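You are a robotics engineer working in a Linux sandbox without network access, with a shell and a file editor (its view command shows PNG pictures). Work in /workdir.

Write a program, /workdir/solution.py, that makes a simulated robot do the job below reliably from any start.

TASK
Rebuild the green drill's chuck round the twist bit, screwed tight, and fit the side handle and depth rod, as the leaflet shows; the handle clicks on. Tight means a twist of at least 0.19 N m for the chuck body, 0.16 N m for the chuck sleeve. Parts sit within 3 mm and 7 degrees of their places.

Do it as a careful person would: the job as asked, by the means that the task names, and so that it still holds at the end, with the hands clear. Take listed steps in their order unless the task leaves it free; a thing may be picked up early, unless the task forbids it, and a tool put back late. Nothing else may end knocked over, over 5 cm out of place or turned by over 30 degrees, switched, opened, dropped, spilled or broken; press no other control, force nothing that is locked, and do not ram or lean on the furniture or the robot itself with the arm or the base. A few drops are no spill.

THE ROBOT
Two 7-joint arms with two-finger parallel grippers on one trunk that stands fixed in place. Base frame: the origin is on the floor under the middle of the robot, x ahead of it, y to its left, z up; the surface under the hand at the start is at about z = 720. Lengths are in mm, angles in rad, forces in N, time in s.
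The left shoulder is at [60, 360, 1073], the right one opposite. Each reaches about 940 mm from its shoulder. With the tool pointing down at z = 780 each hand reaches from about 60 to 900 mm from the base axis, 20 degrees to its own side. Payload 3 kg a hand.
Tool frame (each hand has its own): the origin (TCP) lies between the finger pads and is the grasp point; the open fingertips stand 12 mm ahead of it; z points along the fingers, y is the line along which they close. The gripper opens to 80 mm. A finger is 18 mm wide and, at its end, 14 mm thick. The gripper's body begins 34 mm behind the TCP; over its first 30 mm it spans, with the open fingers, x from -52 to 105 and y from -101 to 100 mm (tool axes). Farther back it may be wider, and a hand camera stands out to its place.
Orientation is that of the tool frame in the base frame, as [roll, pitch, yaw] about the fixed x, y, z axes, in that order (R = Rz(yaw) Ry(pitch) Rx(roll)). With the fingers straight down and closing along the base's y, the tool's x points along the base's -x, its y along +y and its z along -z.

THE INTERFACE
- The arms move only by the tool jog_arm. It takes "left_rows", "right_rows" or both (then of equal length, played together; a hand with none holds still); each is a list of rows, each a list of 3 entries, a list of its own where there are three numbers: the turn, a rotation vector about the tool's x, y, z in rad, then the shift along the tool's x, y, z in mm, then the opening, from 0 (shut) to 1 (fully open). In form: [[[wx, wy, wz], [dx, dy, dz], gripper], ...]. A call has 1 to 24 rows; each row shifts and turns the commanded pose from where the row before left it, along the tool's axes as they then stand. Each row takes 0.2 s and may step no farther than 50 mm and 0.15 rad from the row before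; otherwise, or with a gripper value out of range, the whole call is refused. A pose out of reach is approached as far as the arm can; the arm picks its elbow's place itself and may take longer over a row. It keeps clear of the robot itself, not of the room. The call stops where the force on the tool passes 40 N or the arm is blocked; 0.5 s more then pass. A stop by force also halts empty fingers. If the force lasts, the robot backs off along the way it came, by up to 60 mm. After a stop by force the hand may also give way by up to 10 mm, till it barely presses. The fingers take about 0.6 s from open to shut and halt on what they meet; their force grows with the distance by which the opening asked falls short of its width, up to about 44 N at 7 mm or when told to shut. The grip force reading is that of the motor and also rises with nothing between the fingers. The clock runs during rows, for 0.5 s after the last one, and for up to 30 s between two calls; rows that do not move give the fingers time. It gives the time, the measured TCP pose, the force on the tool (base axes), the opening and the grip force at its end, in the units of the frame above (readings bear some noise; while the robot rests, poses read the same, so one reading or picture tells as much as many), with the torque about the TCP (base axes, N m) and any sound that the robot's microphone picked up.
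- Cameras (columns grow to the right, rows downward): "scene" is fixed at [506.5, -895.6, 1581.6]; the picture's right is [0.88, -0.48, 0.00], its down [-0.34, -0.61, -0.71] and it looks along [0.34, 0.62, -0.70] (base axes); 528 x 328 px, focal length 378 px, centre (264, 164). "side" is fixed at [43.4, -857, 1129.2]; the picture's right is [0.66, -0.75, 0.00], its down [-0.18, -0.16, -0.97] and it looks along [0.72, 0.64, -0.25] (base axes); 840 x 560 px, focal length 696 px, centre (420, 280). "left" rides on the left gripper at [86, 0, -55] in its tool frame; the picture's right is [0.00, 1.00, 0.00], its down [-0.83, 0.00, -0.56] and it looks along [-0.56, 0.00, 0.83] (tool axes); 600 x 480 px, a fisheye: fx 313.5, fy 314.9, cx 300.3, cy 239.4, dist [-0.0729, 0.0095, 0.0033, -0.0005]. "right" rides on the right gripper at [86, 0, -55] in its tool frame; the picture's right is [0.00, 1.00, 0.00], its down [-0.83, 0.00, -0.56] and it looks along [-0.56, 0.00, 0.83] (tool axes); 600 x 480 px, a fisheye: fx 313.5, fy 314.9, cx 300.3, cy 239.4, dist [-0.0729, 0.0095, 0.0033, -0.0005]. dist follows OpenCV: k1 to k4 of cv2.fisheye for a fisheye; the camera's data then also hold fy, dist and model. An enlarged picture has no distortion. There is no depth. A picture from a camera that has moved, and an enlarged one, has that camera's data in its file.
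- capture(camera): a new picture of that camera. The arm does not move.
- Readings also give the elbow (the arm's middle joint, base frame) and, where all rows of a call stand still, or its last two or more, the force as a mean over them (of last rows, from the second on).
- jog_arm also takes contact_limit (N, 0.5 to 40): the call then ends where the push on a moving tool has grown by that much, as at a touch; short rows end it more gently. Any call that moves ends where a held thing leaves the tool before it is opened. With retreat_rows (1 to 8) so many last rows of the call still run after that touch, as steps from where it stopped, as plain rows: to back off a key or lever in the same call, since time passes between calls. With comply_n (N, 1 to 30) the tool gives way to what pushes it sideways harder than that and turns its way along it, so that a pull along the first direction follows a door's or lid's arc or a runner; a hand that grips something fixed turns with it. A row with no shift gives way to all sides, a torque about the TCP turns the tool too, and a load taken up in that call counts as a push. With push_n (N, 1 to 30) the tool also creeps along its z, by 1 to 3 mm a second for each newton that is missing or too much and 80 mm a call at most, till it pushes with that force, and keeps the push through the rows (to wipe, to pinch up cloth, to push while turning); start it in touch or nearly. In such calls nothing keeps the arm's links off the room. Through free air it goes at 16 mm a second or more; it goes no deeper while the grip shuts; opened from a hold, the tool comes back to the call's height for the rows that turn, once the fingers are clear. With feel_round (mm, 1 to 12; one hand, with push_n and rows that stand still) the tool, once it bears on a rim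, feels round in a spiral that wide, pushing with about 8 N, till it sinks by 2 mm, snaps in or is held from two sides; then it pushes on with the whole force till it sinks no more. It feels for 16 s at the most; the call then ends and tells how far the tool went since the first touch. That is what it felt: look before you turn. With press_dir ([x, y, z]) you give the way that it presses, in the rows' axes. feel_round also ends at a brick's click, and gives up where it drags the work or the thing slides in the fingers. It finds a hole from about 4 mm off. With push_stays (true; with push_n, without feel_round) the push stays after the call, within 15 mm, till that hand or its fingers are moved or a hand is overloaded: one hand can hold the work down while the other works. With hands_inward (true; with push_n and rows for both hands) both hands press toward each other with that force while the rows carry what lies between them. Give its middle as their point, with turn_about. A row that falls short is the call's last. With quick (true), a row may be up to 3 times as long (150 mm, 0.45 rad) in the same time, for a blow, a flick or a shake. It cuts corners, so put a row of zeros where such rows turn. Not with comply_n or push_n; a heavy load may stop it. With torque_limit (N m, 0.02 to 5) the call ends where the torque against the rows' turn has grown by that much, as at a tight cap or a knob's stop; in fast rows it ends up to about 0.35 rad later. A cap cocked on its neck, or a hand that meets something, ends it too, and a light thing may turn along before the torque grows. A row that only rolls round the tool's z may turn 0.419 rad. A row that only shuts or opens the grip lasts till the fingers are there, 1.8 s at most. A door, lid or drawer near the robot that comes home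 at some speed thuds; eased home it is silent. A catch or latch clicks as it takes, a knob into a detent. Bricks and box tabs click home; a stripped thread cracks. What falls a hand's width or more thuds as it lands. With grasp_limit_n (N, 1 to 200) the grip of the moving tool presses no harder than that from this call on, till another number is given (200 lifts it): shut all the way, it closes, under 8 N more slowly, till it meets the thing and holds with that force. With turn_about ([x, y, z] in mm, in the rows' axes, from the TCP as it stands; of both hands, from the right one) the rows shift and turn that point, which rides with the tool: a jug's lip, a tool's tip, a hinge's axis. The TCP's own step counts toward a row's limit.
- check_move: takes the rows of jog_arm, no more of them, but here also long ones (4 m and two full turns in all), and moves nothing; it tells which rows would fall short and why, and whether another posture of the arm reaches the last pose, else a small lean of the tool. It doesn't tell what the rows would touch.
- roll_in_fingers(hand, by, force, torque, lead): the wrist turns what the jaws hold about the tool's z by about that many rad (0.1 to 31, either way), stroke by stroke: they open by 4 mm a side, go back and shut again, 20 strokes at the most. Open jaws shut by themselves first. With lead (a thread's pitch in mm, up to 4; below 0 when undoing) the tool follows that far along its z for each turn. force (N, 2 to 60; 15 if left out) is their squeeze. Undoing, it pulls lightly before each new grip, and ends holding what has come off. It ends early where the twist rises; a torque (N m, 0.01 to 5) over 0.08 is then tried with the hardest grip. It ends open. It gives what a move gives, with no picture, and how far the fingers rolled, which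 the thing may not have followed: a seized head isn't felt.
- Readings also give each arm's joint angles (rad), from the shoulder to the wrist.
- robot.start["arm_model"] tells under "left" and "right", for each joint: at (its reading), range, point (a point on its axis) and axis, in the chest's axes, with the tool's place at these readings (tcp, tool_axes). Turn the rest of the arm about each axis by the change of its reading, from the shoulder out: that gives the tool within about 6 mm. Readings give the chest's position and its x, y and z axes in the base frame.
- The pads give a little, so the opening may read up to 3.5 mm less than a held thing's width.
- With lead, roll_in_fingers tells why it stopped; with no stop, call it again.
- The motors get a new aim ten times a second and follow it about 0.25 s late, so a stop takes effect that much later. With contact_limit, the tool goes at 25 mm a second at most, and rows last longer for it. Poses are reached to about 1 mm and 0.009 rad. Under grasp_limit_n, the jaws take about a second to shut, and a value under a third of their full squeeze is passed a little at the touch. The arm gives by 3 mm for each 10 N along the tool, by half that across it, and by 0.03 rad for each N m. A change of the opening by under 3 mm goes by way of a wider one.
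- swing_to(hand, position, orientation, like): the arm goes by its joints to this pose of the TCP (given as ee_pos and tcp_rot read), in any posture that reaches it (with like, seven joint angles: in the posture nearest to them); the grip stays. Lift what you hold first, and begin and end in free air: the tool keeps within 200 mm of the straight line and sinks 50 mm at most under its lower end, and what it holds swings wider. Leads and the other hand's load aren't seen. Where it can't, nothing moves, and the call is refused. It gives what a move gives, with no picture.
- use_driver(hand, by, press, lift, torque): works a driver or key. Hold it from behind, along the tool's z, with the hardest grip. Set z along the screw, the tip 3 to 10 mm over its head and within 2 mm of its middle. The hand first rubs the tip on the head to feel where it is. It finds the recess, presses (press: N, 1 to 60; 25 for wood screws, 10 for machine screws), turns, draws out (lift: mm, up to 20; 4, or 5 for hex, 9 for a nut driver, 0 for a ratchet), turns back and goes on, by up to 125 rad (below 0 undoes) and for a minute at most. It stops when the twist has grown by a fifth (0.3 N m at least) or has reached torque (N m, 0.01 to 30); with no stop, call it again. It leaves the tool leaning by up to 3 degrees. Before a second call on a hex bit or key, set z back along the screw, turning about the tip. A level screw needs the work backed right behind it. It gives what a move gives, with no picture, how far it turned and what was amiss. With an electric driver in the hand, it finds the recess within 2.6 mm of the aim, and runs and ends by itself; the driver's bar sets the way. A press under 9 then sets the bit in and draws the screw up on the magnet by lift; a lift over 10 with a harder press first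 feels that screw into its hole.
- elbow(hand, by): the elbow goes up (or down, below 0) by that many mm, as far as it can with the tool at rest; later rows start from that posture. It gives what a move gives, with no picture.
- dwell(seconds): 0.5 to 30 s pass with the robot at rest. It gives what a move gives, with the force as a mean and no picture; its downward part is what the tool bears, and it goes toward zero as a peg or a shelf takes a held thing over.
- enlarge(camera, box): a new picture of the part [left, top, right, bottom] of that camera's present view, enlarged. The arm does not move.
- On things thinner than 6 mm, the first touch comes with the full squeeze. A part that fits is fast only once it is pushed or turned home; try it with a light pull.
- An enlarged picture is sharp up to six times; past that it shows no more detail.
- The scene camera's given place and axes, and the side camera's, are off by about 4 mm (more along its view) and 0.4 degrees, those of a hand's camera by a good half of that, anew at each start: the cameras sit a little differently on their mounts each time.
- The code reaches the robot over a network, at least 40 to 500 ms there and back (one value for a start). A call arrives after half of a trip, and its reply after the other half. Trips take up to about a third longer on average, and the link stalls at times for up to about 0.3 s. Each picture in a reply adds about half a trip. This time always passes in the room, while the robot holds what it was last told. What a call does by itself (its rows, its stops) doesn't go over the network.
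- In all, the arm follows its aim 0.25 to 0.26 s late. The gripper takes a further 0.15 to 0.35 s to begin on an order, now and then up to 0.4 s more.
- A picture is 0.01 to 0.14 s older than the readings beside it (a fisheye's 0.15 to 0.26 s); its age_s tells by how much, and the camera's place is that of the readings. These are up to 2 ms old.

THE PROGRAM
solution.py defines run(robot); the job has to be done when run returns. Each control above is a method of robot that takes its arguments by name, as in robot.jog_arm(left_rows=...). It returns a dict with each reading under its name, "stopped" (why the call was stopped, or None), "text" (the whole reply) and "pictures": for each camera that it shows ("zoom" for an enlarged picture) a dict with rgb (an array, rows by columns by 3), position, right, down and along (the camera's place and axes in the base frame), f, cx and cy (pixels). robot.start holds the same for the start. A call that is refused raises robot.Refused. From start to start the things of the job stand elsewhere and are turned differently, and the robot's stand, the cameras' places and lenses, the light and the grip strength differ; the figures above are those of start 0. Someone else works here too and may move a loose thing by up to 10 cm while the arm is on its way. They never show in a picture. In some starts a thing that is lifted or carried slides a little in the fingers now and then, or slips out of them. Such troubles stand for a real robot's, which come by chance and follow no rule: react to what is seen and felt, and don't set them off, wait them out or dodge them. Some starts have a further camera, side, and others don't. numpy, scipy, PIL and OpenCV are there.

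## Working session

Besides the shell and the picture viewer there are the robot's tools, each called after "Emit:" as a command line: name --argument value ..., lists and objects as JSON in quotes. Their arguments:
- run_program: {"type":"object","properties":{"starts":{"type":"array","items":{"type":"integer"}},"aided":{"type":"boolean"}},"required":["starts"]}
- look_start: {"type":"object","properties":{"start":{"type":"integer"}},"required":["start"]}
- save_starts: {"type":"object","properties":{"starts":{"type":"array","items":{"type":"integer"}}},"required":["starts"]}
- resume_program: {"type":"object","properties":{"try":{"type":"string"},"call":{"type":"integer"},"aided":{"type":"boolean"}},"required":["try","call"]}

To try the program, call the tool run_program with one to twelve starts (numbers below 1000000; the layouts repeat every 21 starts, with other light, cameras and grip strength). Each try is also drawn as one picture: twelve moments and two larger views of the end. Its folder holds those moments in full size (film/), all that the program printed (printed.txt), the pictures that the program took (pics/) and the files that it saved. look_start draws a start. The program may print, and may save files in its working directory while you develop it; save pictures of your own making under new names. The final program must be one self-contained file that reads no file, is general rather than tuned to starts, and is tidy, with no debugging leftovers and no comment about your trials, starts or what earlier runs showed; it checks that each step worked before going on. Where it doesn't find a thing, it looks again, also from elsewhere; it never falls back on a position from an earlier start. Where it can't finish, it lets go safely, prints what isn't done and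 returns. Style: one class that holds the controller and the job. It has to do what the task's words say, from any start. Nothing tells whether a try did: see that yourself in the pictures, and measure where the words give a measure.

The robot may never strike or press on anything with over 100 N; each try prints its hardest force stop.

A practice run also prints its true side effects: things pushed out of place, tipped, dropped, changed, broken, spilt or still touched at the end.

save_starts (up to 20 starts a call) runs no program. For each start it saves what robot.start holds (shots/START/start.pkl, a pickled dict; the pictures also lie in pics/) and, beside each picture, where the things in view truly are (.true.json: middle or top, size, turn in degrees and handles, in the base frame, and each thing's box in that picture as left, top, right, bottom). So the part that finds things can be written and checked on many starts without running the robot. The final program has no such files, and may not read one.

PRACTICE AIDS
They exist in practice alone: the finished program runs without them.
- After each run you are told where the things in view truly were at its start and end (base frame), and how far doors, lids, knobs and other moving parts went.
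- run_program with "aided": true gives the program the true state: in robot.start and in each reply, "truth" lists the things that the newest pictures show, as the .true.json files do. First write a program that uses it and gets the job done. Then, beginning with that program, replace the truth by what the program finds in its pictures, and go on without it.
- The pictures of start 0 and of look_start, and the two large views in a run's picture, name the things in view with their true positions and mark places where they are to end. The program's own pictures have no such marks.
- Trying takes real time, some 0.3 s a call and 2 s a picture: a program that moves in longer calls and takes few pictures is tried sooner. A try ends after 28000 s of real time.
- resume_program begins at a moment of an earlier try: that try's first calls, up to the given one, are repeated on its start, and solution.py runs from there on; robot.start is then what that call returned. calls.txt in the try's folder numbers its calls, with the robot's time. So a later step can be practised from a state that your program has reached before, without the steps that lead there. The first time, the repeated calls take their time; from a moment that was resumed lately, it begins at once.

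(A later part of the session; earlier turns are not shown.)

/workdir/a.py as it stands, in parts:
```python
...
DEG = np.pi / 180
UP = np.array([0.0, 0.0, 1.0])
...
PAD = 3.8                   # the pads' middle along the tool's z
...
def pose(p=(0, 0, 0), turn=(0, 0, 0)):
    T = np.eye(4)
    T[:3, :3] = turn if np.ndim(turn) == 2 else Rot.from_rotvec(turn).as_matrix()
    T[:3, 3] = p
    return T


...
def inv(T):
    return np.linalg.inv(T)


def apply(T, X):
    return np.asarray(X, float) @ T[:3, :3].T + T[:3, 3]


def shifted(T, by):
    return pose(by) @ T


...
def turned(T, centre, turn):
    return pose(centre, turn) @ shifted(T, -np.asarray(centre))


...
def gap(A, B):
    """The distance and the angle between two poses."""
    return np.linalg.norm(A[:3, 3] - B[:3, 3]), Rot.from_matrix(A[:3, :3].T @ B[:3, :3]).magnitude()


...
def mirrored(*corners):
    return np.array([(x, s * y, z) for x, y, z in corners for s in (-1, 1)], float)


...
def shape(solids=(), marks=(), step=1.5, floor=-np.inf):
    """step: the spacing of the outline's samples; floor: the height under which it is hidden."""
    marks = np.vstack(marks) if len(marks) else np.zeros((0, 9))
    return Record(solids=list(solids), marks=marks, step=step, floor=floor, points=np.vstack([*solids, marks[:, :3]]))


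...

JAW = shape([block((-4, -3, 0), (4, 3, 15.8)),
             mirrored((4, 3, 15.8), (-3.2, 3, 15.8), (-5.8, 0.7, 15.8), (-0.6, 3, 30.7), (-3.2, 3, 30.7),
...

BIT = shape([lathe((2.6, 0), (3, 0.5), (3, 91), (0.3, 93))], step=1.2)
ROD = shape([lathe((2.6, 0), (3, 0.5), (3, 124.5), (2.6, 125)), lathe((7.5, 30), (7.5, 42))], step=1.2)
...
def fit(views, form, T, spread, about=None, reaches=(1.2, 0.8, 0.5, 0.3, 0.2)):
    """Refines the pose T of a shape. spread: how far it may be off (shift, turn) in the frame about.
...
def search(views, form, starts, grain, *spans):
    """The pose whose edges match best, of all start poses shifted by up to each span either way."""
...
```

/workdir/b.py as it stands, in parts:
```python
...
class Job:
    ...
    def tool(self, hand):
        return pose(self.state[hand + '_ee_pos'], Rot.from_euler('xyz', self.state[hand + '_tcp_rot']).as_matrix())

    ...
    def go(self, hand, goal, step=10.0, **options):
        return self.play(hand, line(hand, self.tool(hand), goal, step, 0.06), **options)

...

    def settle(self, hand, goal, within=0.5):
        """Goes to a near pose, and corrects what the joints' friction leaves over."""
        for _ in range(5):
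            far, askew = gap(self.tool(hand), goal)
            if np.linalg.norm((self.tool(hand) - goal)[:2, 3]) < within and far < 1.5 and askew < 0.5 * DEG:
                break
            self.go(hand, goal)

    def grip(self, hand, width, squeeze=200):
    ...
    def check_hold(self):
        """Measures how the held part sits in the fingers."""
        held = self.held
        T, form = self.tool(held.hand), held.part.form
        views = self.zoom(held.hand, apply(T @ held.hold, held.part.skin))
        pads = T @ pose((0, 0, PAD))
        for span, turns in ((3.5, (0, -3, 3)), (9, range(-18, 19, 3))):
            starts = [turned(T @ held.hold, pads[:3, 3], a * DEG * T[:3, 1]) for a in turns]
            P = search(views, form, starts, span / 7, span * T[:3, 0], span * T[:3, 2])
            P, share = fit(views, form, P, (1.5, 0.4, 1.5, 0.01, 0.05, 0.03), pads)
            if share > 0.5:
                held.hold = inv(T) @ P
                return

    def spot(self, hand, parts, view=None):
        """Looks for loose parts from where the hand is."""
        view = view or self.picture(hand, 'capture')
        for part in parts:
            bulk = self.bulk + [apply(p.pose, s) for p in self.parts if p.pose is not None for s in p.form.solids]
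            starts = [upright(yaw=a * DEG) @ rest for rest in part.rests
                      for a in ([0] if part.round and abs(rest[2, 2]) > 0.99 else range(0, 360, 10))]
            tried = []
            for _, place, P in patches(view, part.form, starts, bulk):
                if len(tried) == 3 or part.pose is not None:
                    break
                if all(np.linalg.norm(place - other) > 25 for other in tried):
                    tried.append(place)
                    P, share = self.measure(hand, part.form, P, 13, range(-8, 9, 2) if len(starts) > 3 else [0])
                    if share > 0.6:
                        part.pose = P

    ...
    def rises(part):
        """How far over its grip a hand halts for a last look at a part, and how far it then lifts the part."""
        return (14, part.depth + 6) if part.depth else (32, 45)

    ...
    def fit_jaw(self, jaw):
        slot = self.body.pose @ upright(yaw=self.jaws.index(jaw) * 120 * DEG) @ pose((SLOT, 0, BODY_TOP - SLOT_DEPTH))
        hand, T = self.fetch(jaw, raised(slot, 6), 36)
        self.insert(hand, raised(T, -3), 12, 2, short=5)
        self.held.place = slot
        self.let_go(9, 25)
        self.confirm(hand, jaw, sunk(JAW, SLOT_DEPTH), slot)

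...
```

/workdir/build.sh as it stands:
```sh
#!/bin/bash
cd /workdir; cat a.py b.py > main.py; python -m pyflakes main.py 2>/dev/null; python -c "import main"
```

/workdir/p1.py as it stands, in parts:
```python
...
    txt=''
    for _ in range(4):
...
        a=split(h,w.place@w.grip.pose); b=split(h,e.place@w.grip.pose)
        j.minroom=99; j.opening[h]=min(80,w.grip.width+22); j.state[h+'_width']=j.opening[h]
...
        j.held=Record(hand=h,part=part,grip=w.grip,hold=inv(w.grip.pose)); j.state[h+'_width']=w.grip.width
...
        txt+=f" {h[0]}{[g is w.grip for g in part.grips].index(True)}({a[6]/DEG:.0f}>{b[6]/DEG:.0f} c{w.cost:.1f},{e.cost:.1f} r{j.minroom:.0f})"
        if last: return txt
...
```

```bash
cd /workdir && python - <<'E'
s=open('a.py').read()
old=s[s.index("JAW = shape("):s.index("BIT = shape(")]
s=s.replace(old,"""JAW = shape([mirrored((3, 2, 0), (-3, 2, 0), (4, 3, 1.2), (-4, 3, 1.2), (4, 3, 16), (-4, 3, 16)),
             mirrored((4, 3, 16), (4, 3, 18.3), (-3.6, 3, 16), (-6, 0.8, 16), (-0.6, 3, 30.7), (-3.6, 3, 30.7),
                      (-6, 0.8, 30.7), (-1.25, 2.3, 32), (-2.5, 2.3, 32), (-4.9, 0.6, 32))], step=0.6)

""")
open('a.py','w').write(s)
s=open('b.py').read()
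old=s[s.index("        pads = T @ pose((0, 0, PAD))\n"):s.index("    def spot(")]
s=s.replace(old,"""        down = T[:3, 1] * T[2, 1] - UP
        down /= np.linalg.norm(down)
        pads = pose(apply(T, (0, 0, PAD)), np.c_[np.cross(T[:3, 1], down), T[:3, 1], down])
        fits = []
        for slide, span, turns in ((0, 1.5, [0]), (6, 9, range(-6, 7, 3)), (6, 9, range(-24, 25, 4))):
            starts = [shifted(turned(T @ held.hold, pads[:3, 3], a * DEG * T[:3, 1]), slide * down) for a in turns]
            P = search(views, form, starts, max(0.5, form.step / 2), 0.15 * span * pads[:3, 0], span * down)
            P, share = fit(views, form, P, (0.5, 0.4, 3, 0.01, 0.04, 0.03), pads)
            fits.append((share - 0.05 * len(fits), inv(T) @ P))
            if share > 0.8:
                break
        share, hold = max(fits, key=lambda entry: entry[0])
        if share > 0.45:
            held.hold = hold

""")
s=s.replace("""        for _ in range(5):
            far, askew = gap(self.tool(hand), goal)
            if np.linalg.norm((self.tool(hand) - goal)[:2, 3]) < within and far < 1.5 and askew < 0.5 * DEG:
                break
            self.go(hand, goal)
""","""        for _ in range(4):
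            T = self.tool(hand)
            far, askew = gap(T, goal)
            if np.linalg.norm((T - goal)[:2, 3]) < within and far < 2 and askew < 0.5 * DEG:
                break
            self.go(hand, shifted(goal, 0.4 * (T - goal)[:3, 3]) if far < 2.5 else goal)
""")
s=s.replace("within=0.5):","within=0.6):")
s=s.replace("self.jaws.index(jaw) * 120 * DEG","[other is jaw for other in self.jaws].index(True) * 120 * DEG")
s=s.replace("(14, part.depth + 6)","(14, part.depth + 14)")
open('b.py','w').write(s)
E
./build.sh; cat p1.py; timeout 500 python p1.py 0 1 13
```

```text
# offline planner test on all layouts
import pickle,json,glob,time,sys
from dev import *
LEAF={0:(932,-462,-88),1:(974,-264,-97),2:(968,-440,-93),3:(888,-409,-90),4:(962,-430,-104),5:(968,-458,-79),6:(967,-513,-99),7:(961,-274,-96),8:(1005,-288,-92),9:(901,-393,-105),10:(864,-381,-100),11:(952,-420,-85),12:(1035,-435,-90),13:(900,-285,-100),14:(944,-317,-99),15:(884,-285,-85),16:(882,-368,-102),17:(998,-392,-89),18:(965,-390,-104),19:(959,-380,-75)}
def setup(n):
    st=pickle.load(open(f'shots/{n}/start.pkl','rb')); j=Job(Record(start=st))
    tr={t['name']:t for t in json.load(open(f'shots/{n}/pics/000_scene.true.json'))['things']}
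    off=100 if n in(1,7,8,9,15,17) else 50 if n in (4,13,19) else 0
    drill=j.drill=upright((780,-130+off,940),-90*DEG); rack=upright((800,130+off,754.5),-90*DEG); leaflet=upright((*LEAF[n][:2],720),LEAF[n][2]*DEG)
    j.bulk = [apply(drill, s) for s in DRILL_BULK] + [apply(rack, BURR), apply(leaflet, LEAFLET_BULK)]
    boards = [apply(drill, PLATE) - 3 * UP, apply(rack, RACK_BULK) - 3 * UP]
    j.fixtures = np.vstack([skin(j.bulk[:-1] + boards, 6), skin(j.bulk[-1:], 12) - 12 * leaflet[:3, 1]])
    for part, hole in zip([*j.jaws, j.bit, j.rod], [*JAW_HOLES, BIT_HOLE, ROD_HOLE]): part.pose, part.depth = rack @ pose(hole), -hole[2]
    t=tr['side handle']; j.handle.pose=upright((*t['centre'][:2],720),t['yaw']*DEG)@pose((45.3,0,0))
    j.body.pose=upright((*tr['chuck body']['centre'][:2],720)); j.sleeve.pose=upright((*tr['chuck sleeve']['centre'][:2],720))
    def play(hand,poses,**o):
        T=poses[-1]; j.state[hand+'_ee_pos']=T[:3,3]; j.state[hand+'_tcp_rot']=Rot.from_matrix(T[:3,:3]).as_euler('xyz'); j.rows+=len(poses)
        r=j.clearance(hand,poses,j.width(hand),j.obstacles())[0]; j.minroom=min(j.minroom,r.min())
        if r.min()<2: print('   low',hand,len(poses),r.argmin(),r.min(),split(hand,poses[r.argmin()]))
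    j.play=play; j.rows=0; j.minroom=99
    for h in SIDE: play(h,[HOME[h]])
    return j
def sim(j,part,goal,rise,hands=None):
    txt=''
    for _ in range(4):
        w,e,last=j.plan(part,goal,hands); h=w.hand
        a=split(h,w.place@w.grip.pose); b=split(h,e.place@w.grip.pose)
        j.minroom=99; j.opening[h]=min(80,w.grip.width+22); j.state[h+'_width']=j.opening[h]
        j.travel(h,raised(w.place@w.grip.pose,j.rises(part)[0])); d=part.depth; part.pose=None; part.depth=0
        j.held=Record(hand=h,part=part,grip=w.grip,hold=inv(w.grip.pose)); j.state[h+'_width']=w.grip.width
        j.play(h,[raised(w.place@w.grip.pose,d+6 if d else 45)]); j.travel(h,j.within_reach(h,raised(e.place@w.grip.pose,rise if last else 45)))
        j.held=None; part.pose=e.place; j.opening[h]=j.state[h+'_width']=min(80,w.grip.width+16); j.play(h,[j.within_reach(h,raised(e.place@w.grip.pose,25))])
        txt+=f" {h[0]}{[g is w.grip for g in part.grips].index(True)}({a[6]/DEG:.0f}>{b[6]/DEG:.0f} c{w.cost:.1f},{e.cost:.1f} r{j.minroom:.0f})"
        if last: return txt
if __name__=='__main__':
  for n in map(int,sys.argv[1:]):
    j=setup(n); D=j.drill; B=upright(D[:3,3]+3.85*UP,n*17*DEG); t0=time.time(); out=[]
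    goals=[(D@pose((0,0,-22)),52,None),(raised(B,6),22,j.stroke(185,-88)),*[(B@upright(yaw=k*120*DEG)@pose((SLOT,0,24)),36,None) for k in range(3)],(raised(B,13),52,None),(raised(B,16),104,j.stroke(192,117)),(D@pose((LUG,0,-22+RING_TOP-30)),45,None)]
    for part,(g,r,hs) in zip(j.parts,goals):
        try: out.append(part.name.split()[1]+sim(j,part,g,r,hs))
        except RuntimeError as e: out.append('FAIL '+str(e)); j.held=None; [j.play(h,[HOME[h]]) for h in SIDE]
        part.pose=B if part is j.body else raised(g,-6) if 'jaw' in part.name else g
    print(n,f'{time.time()-t0:.0f}s rows{j.rows}',' | '.join(out),flush=True)
0 60s rows677 handle r1(26>70 c0.7,0.6 r13) | body r0(-0>-0 c0.4,0.2 r11) | jaw l0(-90>0 c0.6,1.6 r9) r4(-0>-0 c0.4,0.8 r11) | jaw l12(0>-90 c0.6,1.8 r9) r8(-0>-60 c0.4,0.8 r11) | jaw l12(0>-90 c0.7,1.8 r7) r8(-0>60 c0.4,0.8 r11) | bit l0(-60>-20 c0.4,0.4 r8) | sleeve r0(70>140 c1.1,0.8 r10) | rod l2(-60>10 c0.6,0.9 r9)
1 58s rows703 handle l5(16>-120 c0.6,2.0 r14) r1(40>70 c0.7,0.6 r13) | body r0(-0>-3 c0.4,0.4 r11) | jaw l5(-90>17 c0.7,1.2 r9) | jaw l12(0>-90 c0.6,1.8 r9) l8(0>-43 c0.4,0.8 r11) | jaw l12(0>-90 c0.7,1.8 r7) r8(-0>77 c0.4,0.8 r11) | bit l0(-60>-3 c0.4,0.4 r8) | sleeve r0(-80>147 c1.1,0.8 r8) | rod l0(-60>20 c0.4,0.6 r8)
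13 58s rows757 handle r2(-53>110 c0.8,0.6 r13) | body r0(-0>1 c0.4,0.3 r11) | jaw l11(0>-0 c0.6,1.6 r9) r8(90>41 c0.5,0.6 r12) | jaw l14(-180>-0 c0.7,1.8 r9) r4(90>-19 c0.5,0.9 r10) | jaw l12(0>-90 c0.7,1.9 r7) r7(-0>-79 c0.4,0.9 r11) | bit l0(-60>1 c0.4,0.4 r8) | sleeve r0(100>141 c1.1,0.8 r9) | rod l0(-60>10 c0.4,0.7 r8)
```

Emit:
run_program --starts '[0,1,2,5,7,13]' --aided true

```text
start 0: the program ran to its end; ended at 761 s after 384 calls; force stops 0; side effects: none; picture: runs/015_start0/film.png
truly, at the start (base frame, mm): chuck jaw middle [775.0, 181.0, 761.0], turned -90.0 degrees; chuck jaw middle [775.0, 131.0, 761.0], turned -90.0 degrees; chuck jaw middle [775.0, 81.0, 761.0], turned -90.0 degrees; lacing twist bit middle [825.0, 130.0, 772.0], turned -90.0 degrees; depth rod middle [825.0, 70.0, 787.0], turned -90.0 degrees; side handle middle [673.0, -37.0, 735.0], turned -134.0 degrees; chuck body middle [820.0, -442.0, 736.0], turned 166.0 degrees; chuck sleeve middle [703.0, -510.0, 738.0], turned -21.0 degrees
truly, at the end (base frame, mm): chuck jaw middle [785.0, -123.0, 978.0], turned 49.0 degrees; chuck jaw middle [772.0, -128.0, 978.0], turned 170.0 degrees; chuck jaw middle [783.0, -137.0, 978.0], turned -70.0 degrees; lacing twist bit middle [780.0, -130.0, 1009.0], turned -61.0 degrees; depth rod middle [825.0, 70.0, 787.0], turned -90.0 degrees; side handle middle [780.0, -85.0, 933.0], turned -90.0 degrees; chuck body middle [780.0, -130.0, 961.0], turned 170.0 degrees; chuck sleeve middle [703.0, -510.0, 738.0], turned -21.0 degrees
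#248 t=0 Trouble: the twist bit does not sit in its place.
#256 t=0 Trouble: the twist bit is not where it was.
#288 t=0 Trouble: the twist bit is nowhere to be seen.
#320 t=0 Trouble: the twist bit is nowhere to be seen.
#351 t=0 Trouble: the twist bit is nowhere to be seen.
#383 t=0 Trouble: the twist bit is nowhere to be seen.
#384 t=761.4 Not fitted: twist bit, chuck sleeve, depth rod; the twist bit is nowhere to be seen.

start 1: the program ran to its end; ended at 419 s after 215 calls; force stops 0; side effects: none; picture: runs/015_start1/film.png
truly, at the start (base frame, mm): chuck jaw middle [775.0, 281.0, 761.0], turned -90.0 degrees; chuck jaw middle [775.0, 231.0, 761.0], turned -90.0 degrees; chuck jaw middle [775.0, 181.0, 761.0], turned -90.0 degrees; lacing twist bit middle [825.0, 230.0, 772.0], turned -90.0 degrees; depth rod middle [825.0, 170.0, 787.0], turned -90.0 degrees; side handle middle [691.0, 372.0, 735.0], turned 16.0 degrees; chuck body middle [725.0, -301.0, 736.0], turned 74.0 degrees; chuck sleeve middle [637.0, -168.0, 738.0], turned -172.0 degrees
truly, at the end (base frame, mm): chuck jaw middle [781.0, -22.0, 978.0], turned 82.0 degrees; chuck jaw middle [775.0, 231.0, 761.0], turned -90.0 degrees; chuck jaw middle [775.0, 181.0, 761.0], turned -90.0 degrees; lacing twist bit middle [825.0, 230.0, 772.0], turned -90.0 degrees; depth rod middle [825.0, 170.0, 787.0], turned -90.0 degrees; side handle middle [780.0, 15.0, 933.0], turned -90.0 degrees; chuck body middle [780.0, -30.0, 961.0], turned 81.0 degrees; chuck sleeve middle [637.0, -168.0, 738.0], turned -172.0 degrees
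#34 t=60.8 Trouble: the side handle slipped out of the fingers.
#68 t=121.5 Trouble: the side handle slipped out of the fingers.
#204 t=0 Trouble: the chuck jaw does not sit in its place.
#206 t=383.6 Trouble: the chuck jaw cannot be gripped where it lies.
#208 t=390.1 Trouble: the chuck jaw cannot be gripped where it lies.
#210 t=397.0 Trouble: the chuck jaw cannot be gripped where it lies.
#212 t=402.6 Trouble: the chuck jaw cannot be gripped where it lies.
#214 t=409.2 Trouble: the chuck jaw cannot be gripped where it lies.
#215 t=418.7 Not fitted: chuck jaw, chuck jaw, chuck jaw, twist bit, chuck sleeve, depth rod; the chuck jaw cannot be gripped where it lies.

start 2: the program ran to its end; ended at 924 s after 451 calls; force stops 0; side effects: none; picture: runs/015_start2/film.png
truly, at the start (base frame, mm): chuck jaw middle [775.0, 181.0, 761.0], turned -90.0 degrees; chuck jaw middle [775.0, 131.0, 761.0], turned -90.0 degrees; chuck jaw middle [775.0, 81.0, 761.0], turned -90.0 degrees; lacing twist bit middle [825.0, 130.0, 772.0], turned -90.0 degrees; depth rod middle [825.0, 70.0, 787.0], turned -90.0 degrees; side handle middle [656.0, -32.0, 735.0], turned -60.0 degrees; chuck body middle [663.0, -268.0, 736.0], turned 67.0 degrees; chuck sleeve middle [787.0, -377.0, 738.0], turned -50.0 degrees
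truly, at the end (base frame, mm): chuck jaw middle [783.0, -122.0, 978.0], turned 68.0 degrees; chuck jaw middle [772.0, -131.0, 978.0], turned -172.0 degrees; chuck jaw middle [785.0, -136.0, 978.0], turned -53.0 degrees; lacing twist bit middle [780.0, -129.0, 1009.0], turned -57.0 degrees; depth rod middle [780.0, -170.0, 969.0], turned -24.0 degrees; side handle middle [780.0, -85.0, 933.0], turned -90.0 degrees; chuck body middle [780.0, -130.0, 961.0], turned 68.0 degrees; chuck sleeve middle [780.0, -130.0, 973.0], turned 178.0 degrees
#28 t=0 Trouble: the side handle is not where it was.
#279 t=0 Trouble: the twist bit does not sit in its place.
#432 t=887.4 Trouble: the depth rod does not go in.
#451 t=923.9 The chuck is rebuilt and tight; the side handle and the depth rod are on.

start 5: the program ran to its end; ended at 405 s after 185 calls; force stops 0; side effects: none; picture: runs/015_start5/film.png
truly, at the start (base frame, mm): chuck jaw middle [775.0, 181.0, 761.0], turned -90.0 degrees; chuck jaw middle [775.0, 131.0, 761.0], turned -90.0 degrees; chuck jaw middle [775.0, 81.0, 761.0], turned -90.0 degrees; lacing twist bit middle [825.0, 130.0, 772.0], turned -90.0 degrees; depth rod middle [825.0, 70.0, 787.0], turned -90.0 degrees; side handle middle [696.0, 10.0, 735.0], turned 3.0 degrees; chuck body middle [698.0, -118.0, 736.0], turned -122.0 degrees; chuck sleeve middle [705.0, -438.0, 738.0], turned 64.0 degrees; spare burr middle [825.0, 190.0, 756.0], turned -90.0 degrees
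truly, at the end (base frame, mm): chuck jaw middle [788.0, -127.0, 978.0], turned 14.0 degrees; chuck jaw middle [775.0, 131.0, 761.0], turned -90.0 degrees; chuck jaw middle [775.0, 81.0, 761.0], turned -90.0 degrees; lacing twist bit middle [825.0, 130.0, 772.0], turned -90.0 degrees; depth rod middle [825.0, 70.0, 787.0], turned -90.0 degrees; side handle middle [781.0, -85.0, 933.0], turned -91.0 degrees; chuck body middle [780.0, -130.0, 961.0], turned -107.0 degrees; chuck sleeve middle [705.0, -438.0, 738.0], turned 64.0 degrees
#174 t=0 Trouble: the chuck jaw does not sit in its place.
#176 t=372.7 Trouble: the chuck jaw cannot be gripped where it lies.
#178 t=378.9 Trouble: the chuck jaw cannot be gripped where it lies.
#180 t=384.5 Trouble: the chuck jaw cannot be gripped where it lies.
#182 t=391.1 Trouble: the chuck jaw cannot be gripped where it lies.
#184 t=397.4 Trouble: the chuck jaw cannot be gripped where it lies.
#185 t=405.0 Not fitted: chuck jaw, chuck jaw, chuck jaw, twist bit, chuck sleeve, depth rod; the chuck jaw cannot be gripped where it lies.

start 7: the program ran to its end; ended at 350 s after 160 calls; force stops 0; side effects: none; picture: runs/015_start7/film.png
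truly, at the start (base frame, mm): chuck jaw middle [775.0, 281.0, 761.0], turned -90.0 degrees; chuck jaw middle [775.0, 231.0, 761.0], turned -90.0 degrees; chuck jaw middle [775.0, 181.0, 761.0], turned -90.0 degrees; lacing twist bit middle [825.0, 230.0, 772.0], turned -90.0 degrees; depth rod middle [825.0, 170.0, 787.0], turned -90.0 degrees; side handle middle [710.0, 183.0, 735.0], turned -86.0 degrees; chuck body middle [782.0, -368.0, 736.0], turned -106.0 degrees; chuck sleeve middle [666.0, -340.0, 738.0], turned 73.0 degrees; spare burr middle [825.0, 290.0, 756.0], turned -90.0 degrees
truly, at the end (base frame, mm): chuck jaw middle [788.0, -27.0, 978.0], turned 21.0 degrees; chuck jaw middle [775.0, 231.0, 761.0], turned -90.0 degrees; chuck jaw middle [775.0, 181.0, 761.0], turned -90.0 degrees; lacing twist bit middle [825.0, 230.0, 772.0], turned -90.0 degrees; depth rod middle [825.0, 170.0, 787.0], turned -90.0 degrees; side handle middle [780.0, 15.0, 933.0], turned -90.0 degrees; chuck body middle [780.0, -30.0, 961.0], turned -99.0 degrees; chuck sleeve middle [666.0, -340.0, 738.0], turned 73.0 degrees
#148 t=0 Trouble: the chuck jaw does not sit in its place.
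#150 t=307.3 Trouble: the chuck jaw cannot be gripped where it lies.
#152 t=314.7 Trouble: the chuck jaw cannot be gripped where it lies.
#154 t=322.8 Trouble: the chuck jaw cannot be gripped where it lies.
#156 t=333.2 Trouble: the chuck jaw cannot be gripped where it lies.
#158 t=340.1 Trouble: the chuck jaw cannot be gripped where it lies.
#160 t=350.3 Not fitted: chuck jaw, chuck jaw, chuck jaw, twist bit, chuck sleeve, depth rod; the chuck jaw cannot be gripped where it lies.

start 13: the program ran to its end; ended at 327 s after 163 calls; force stops 0; side effects: none; picture: runs/015_start13/film.png
truly, at the start (base frame, mm): chuck jaw middle [775.0, 231.0, 761.0], turned -90.0 degrees; chuck jaw middle [775.0, 181.0, 761.0], turned -90.0 degrees; chuck jaw middle [775.0, 131.0, 761.0], turned -90.0 degrees; lacing twist bit middle [825.0, 180.0, 772.0], turned -90.0 degrees; depth rod middle [825.0, 120.0, 787.0], turned -90.0 degrees; side handle middle [660.0, 17.0, 735.0], turned 107.0 degrees; chuck body middle [631.0, -243.0, 736.0], turned -27.0 degrees; chuck sleeve middle [757.0, -411.0, 738.0], turned -129.0 degrees; spare burr middle [825.0, 240.0, 756.0], turned -90.0 degrees
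truly, at the end (base frame, mm): chuck jaw middle [780.0, -72.0, 978.0], turned 93.0 degrees; chuck jaw middle [775.0, 181.0, 761.0], turned -90.0 degrees; chuck jaw middle [775.0, 131.0, 761.0], turned -90.0 degrees; lacing twist bit middle [825.0, 180.0, 772.0], turned -90.0 degrees; depth rod middle [825.0, 120.0, 787.0], turned -90.0 degrees; side handle middle [780.0, -35.0, 933.0], turned -90.0 degrees; chuck body middle [780.0, -80.0, 961.0], turned -27.0 degrees; chuck sleeve middle [757.0, -411.0, 738.0], turned -129.0 degrees
#152 t=0 Trouble: the chuck jaw does not sit in its place.
#154 t=292.8 Trouble: the chuck jaw cannot be gripped where it lies.
#156 t=299.3 Trouble: the chuck jaw cannot be gripped where it lies.
#158 t=305.2 Trouble: the chuck jaw cannot be gripped where it lies.
#160 t=311.8 Trouble: the chuck jaw cannot be gripped where it lies.
#162 t=318.7 Trouble: the chuck jaw cannot be gripped where it lies.
#163 t=327.0 Not fitted: chuck jaw, chuck jaw, chuck jaw, twist bit, chuck sleeve, depth rod; the chuck jaw cannot be gripped where it lies.
```

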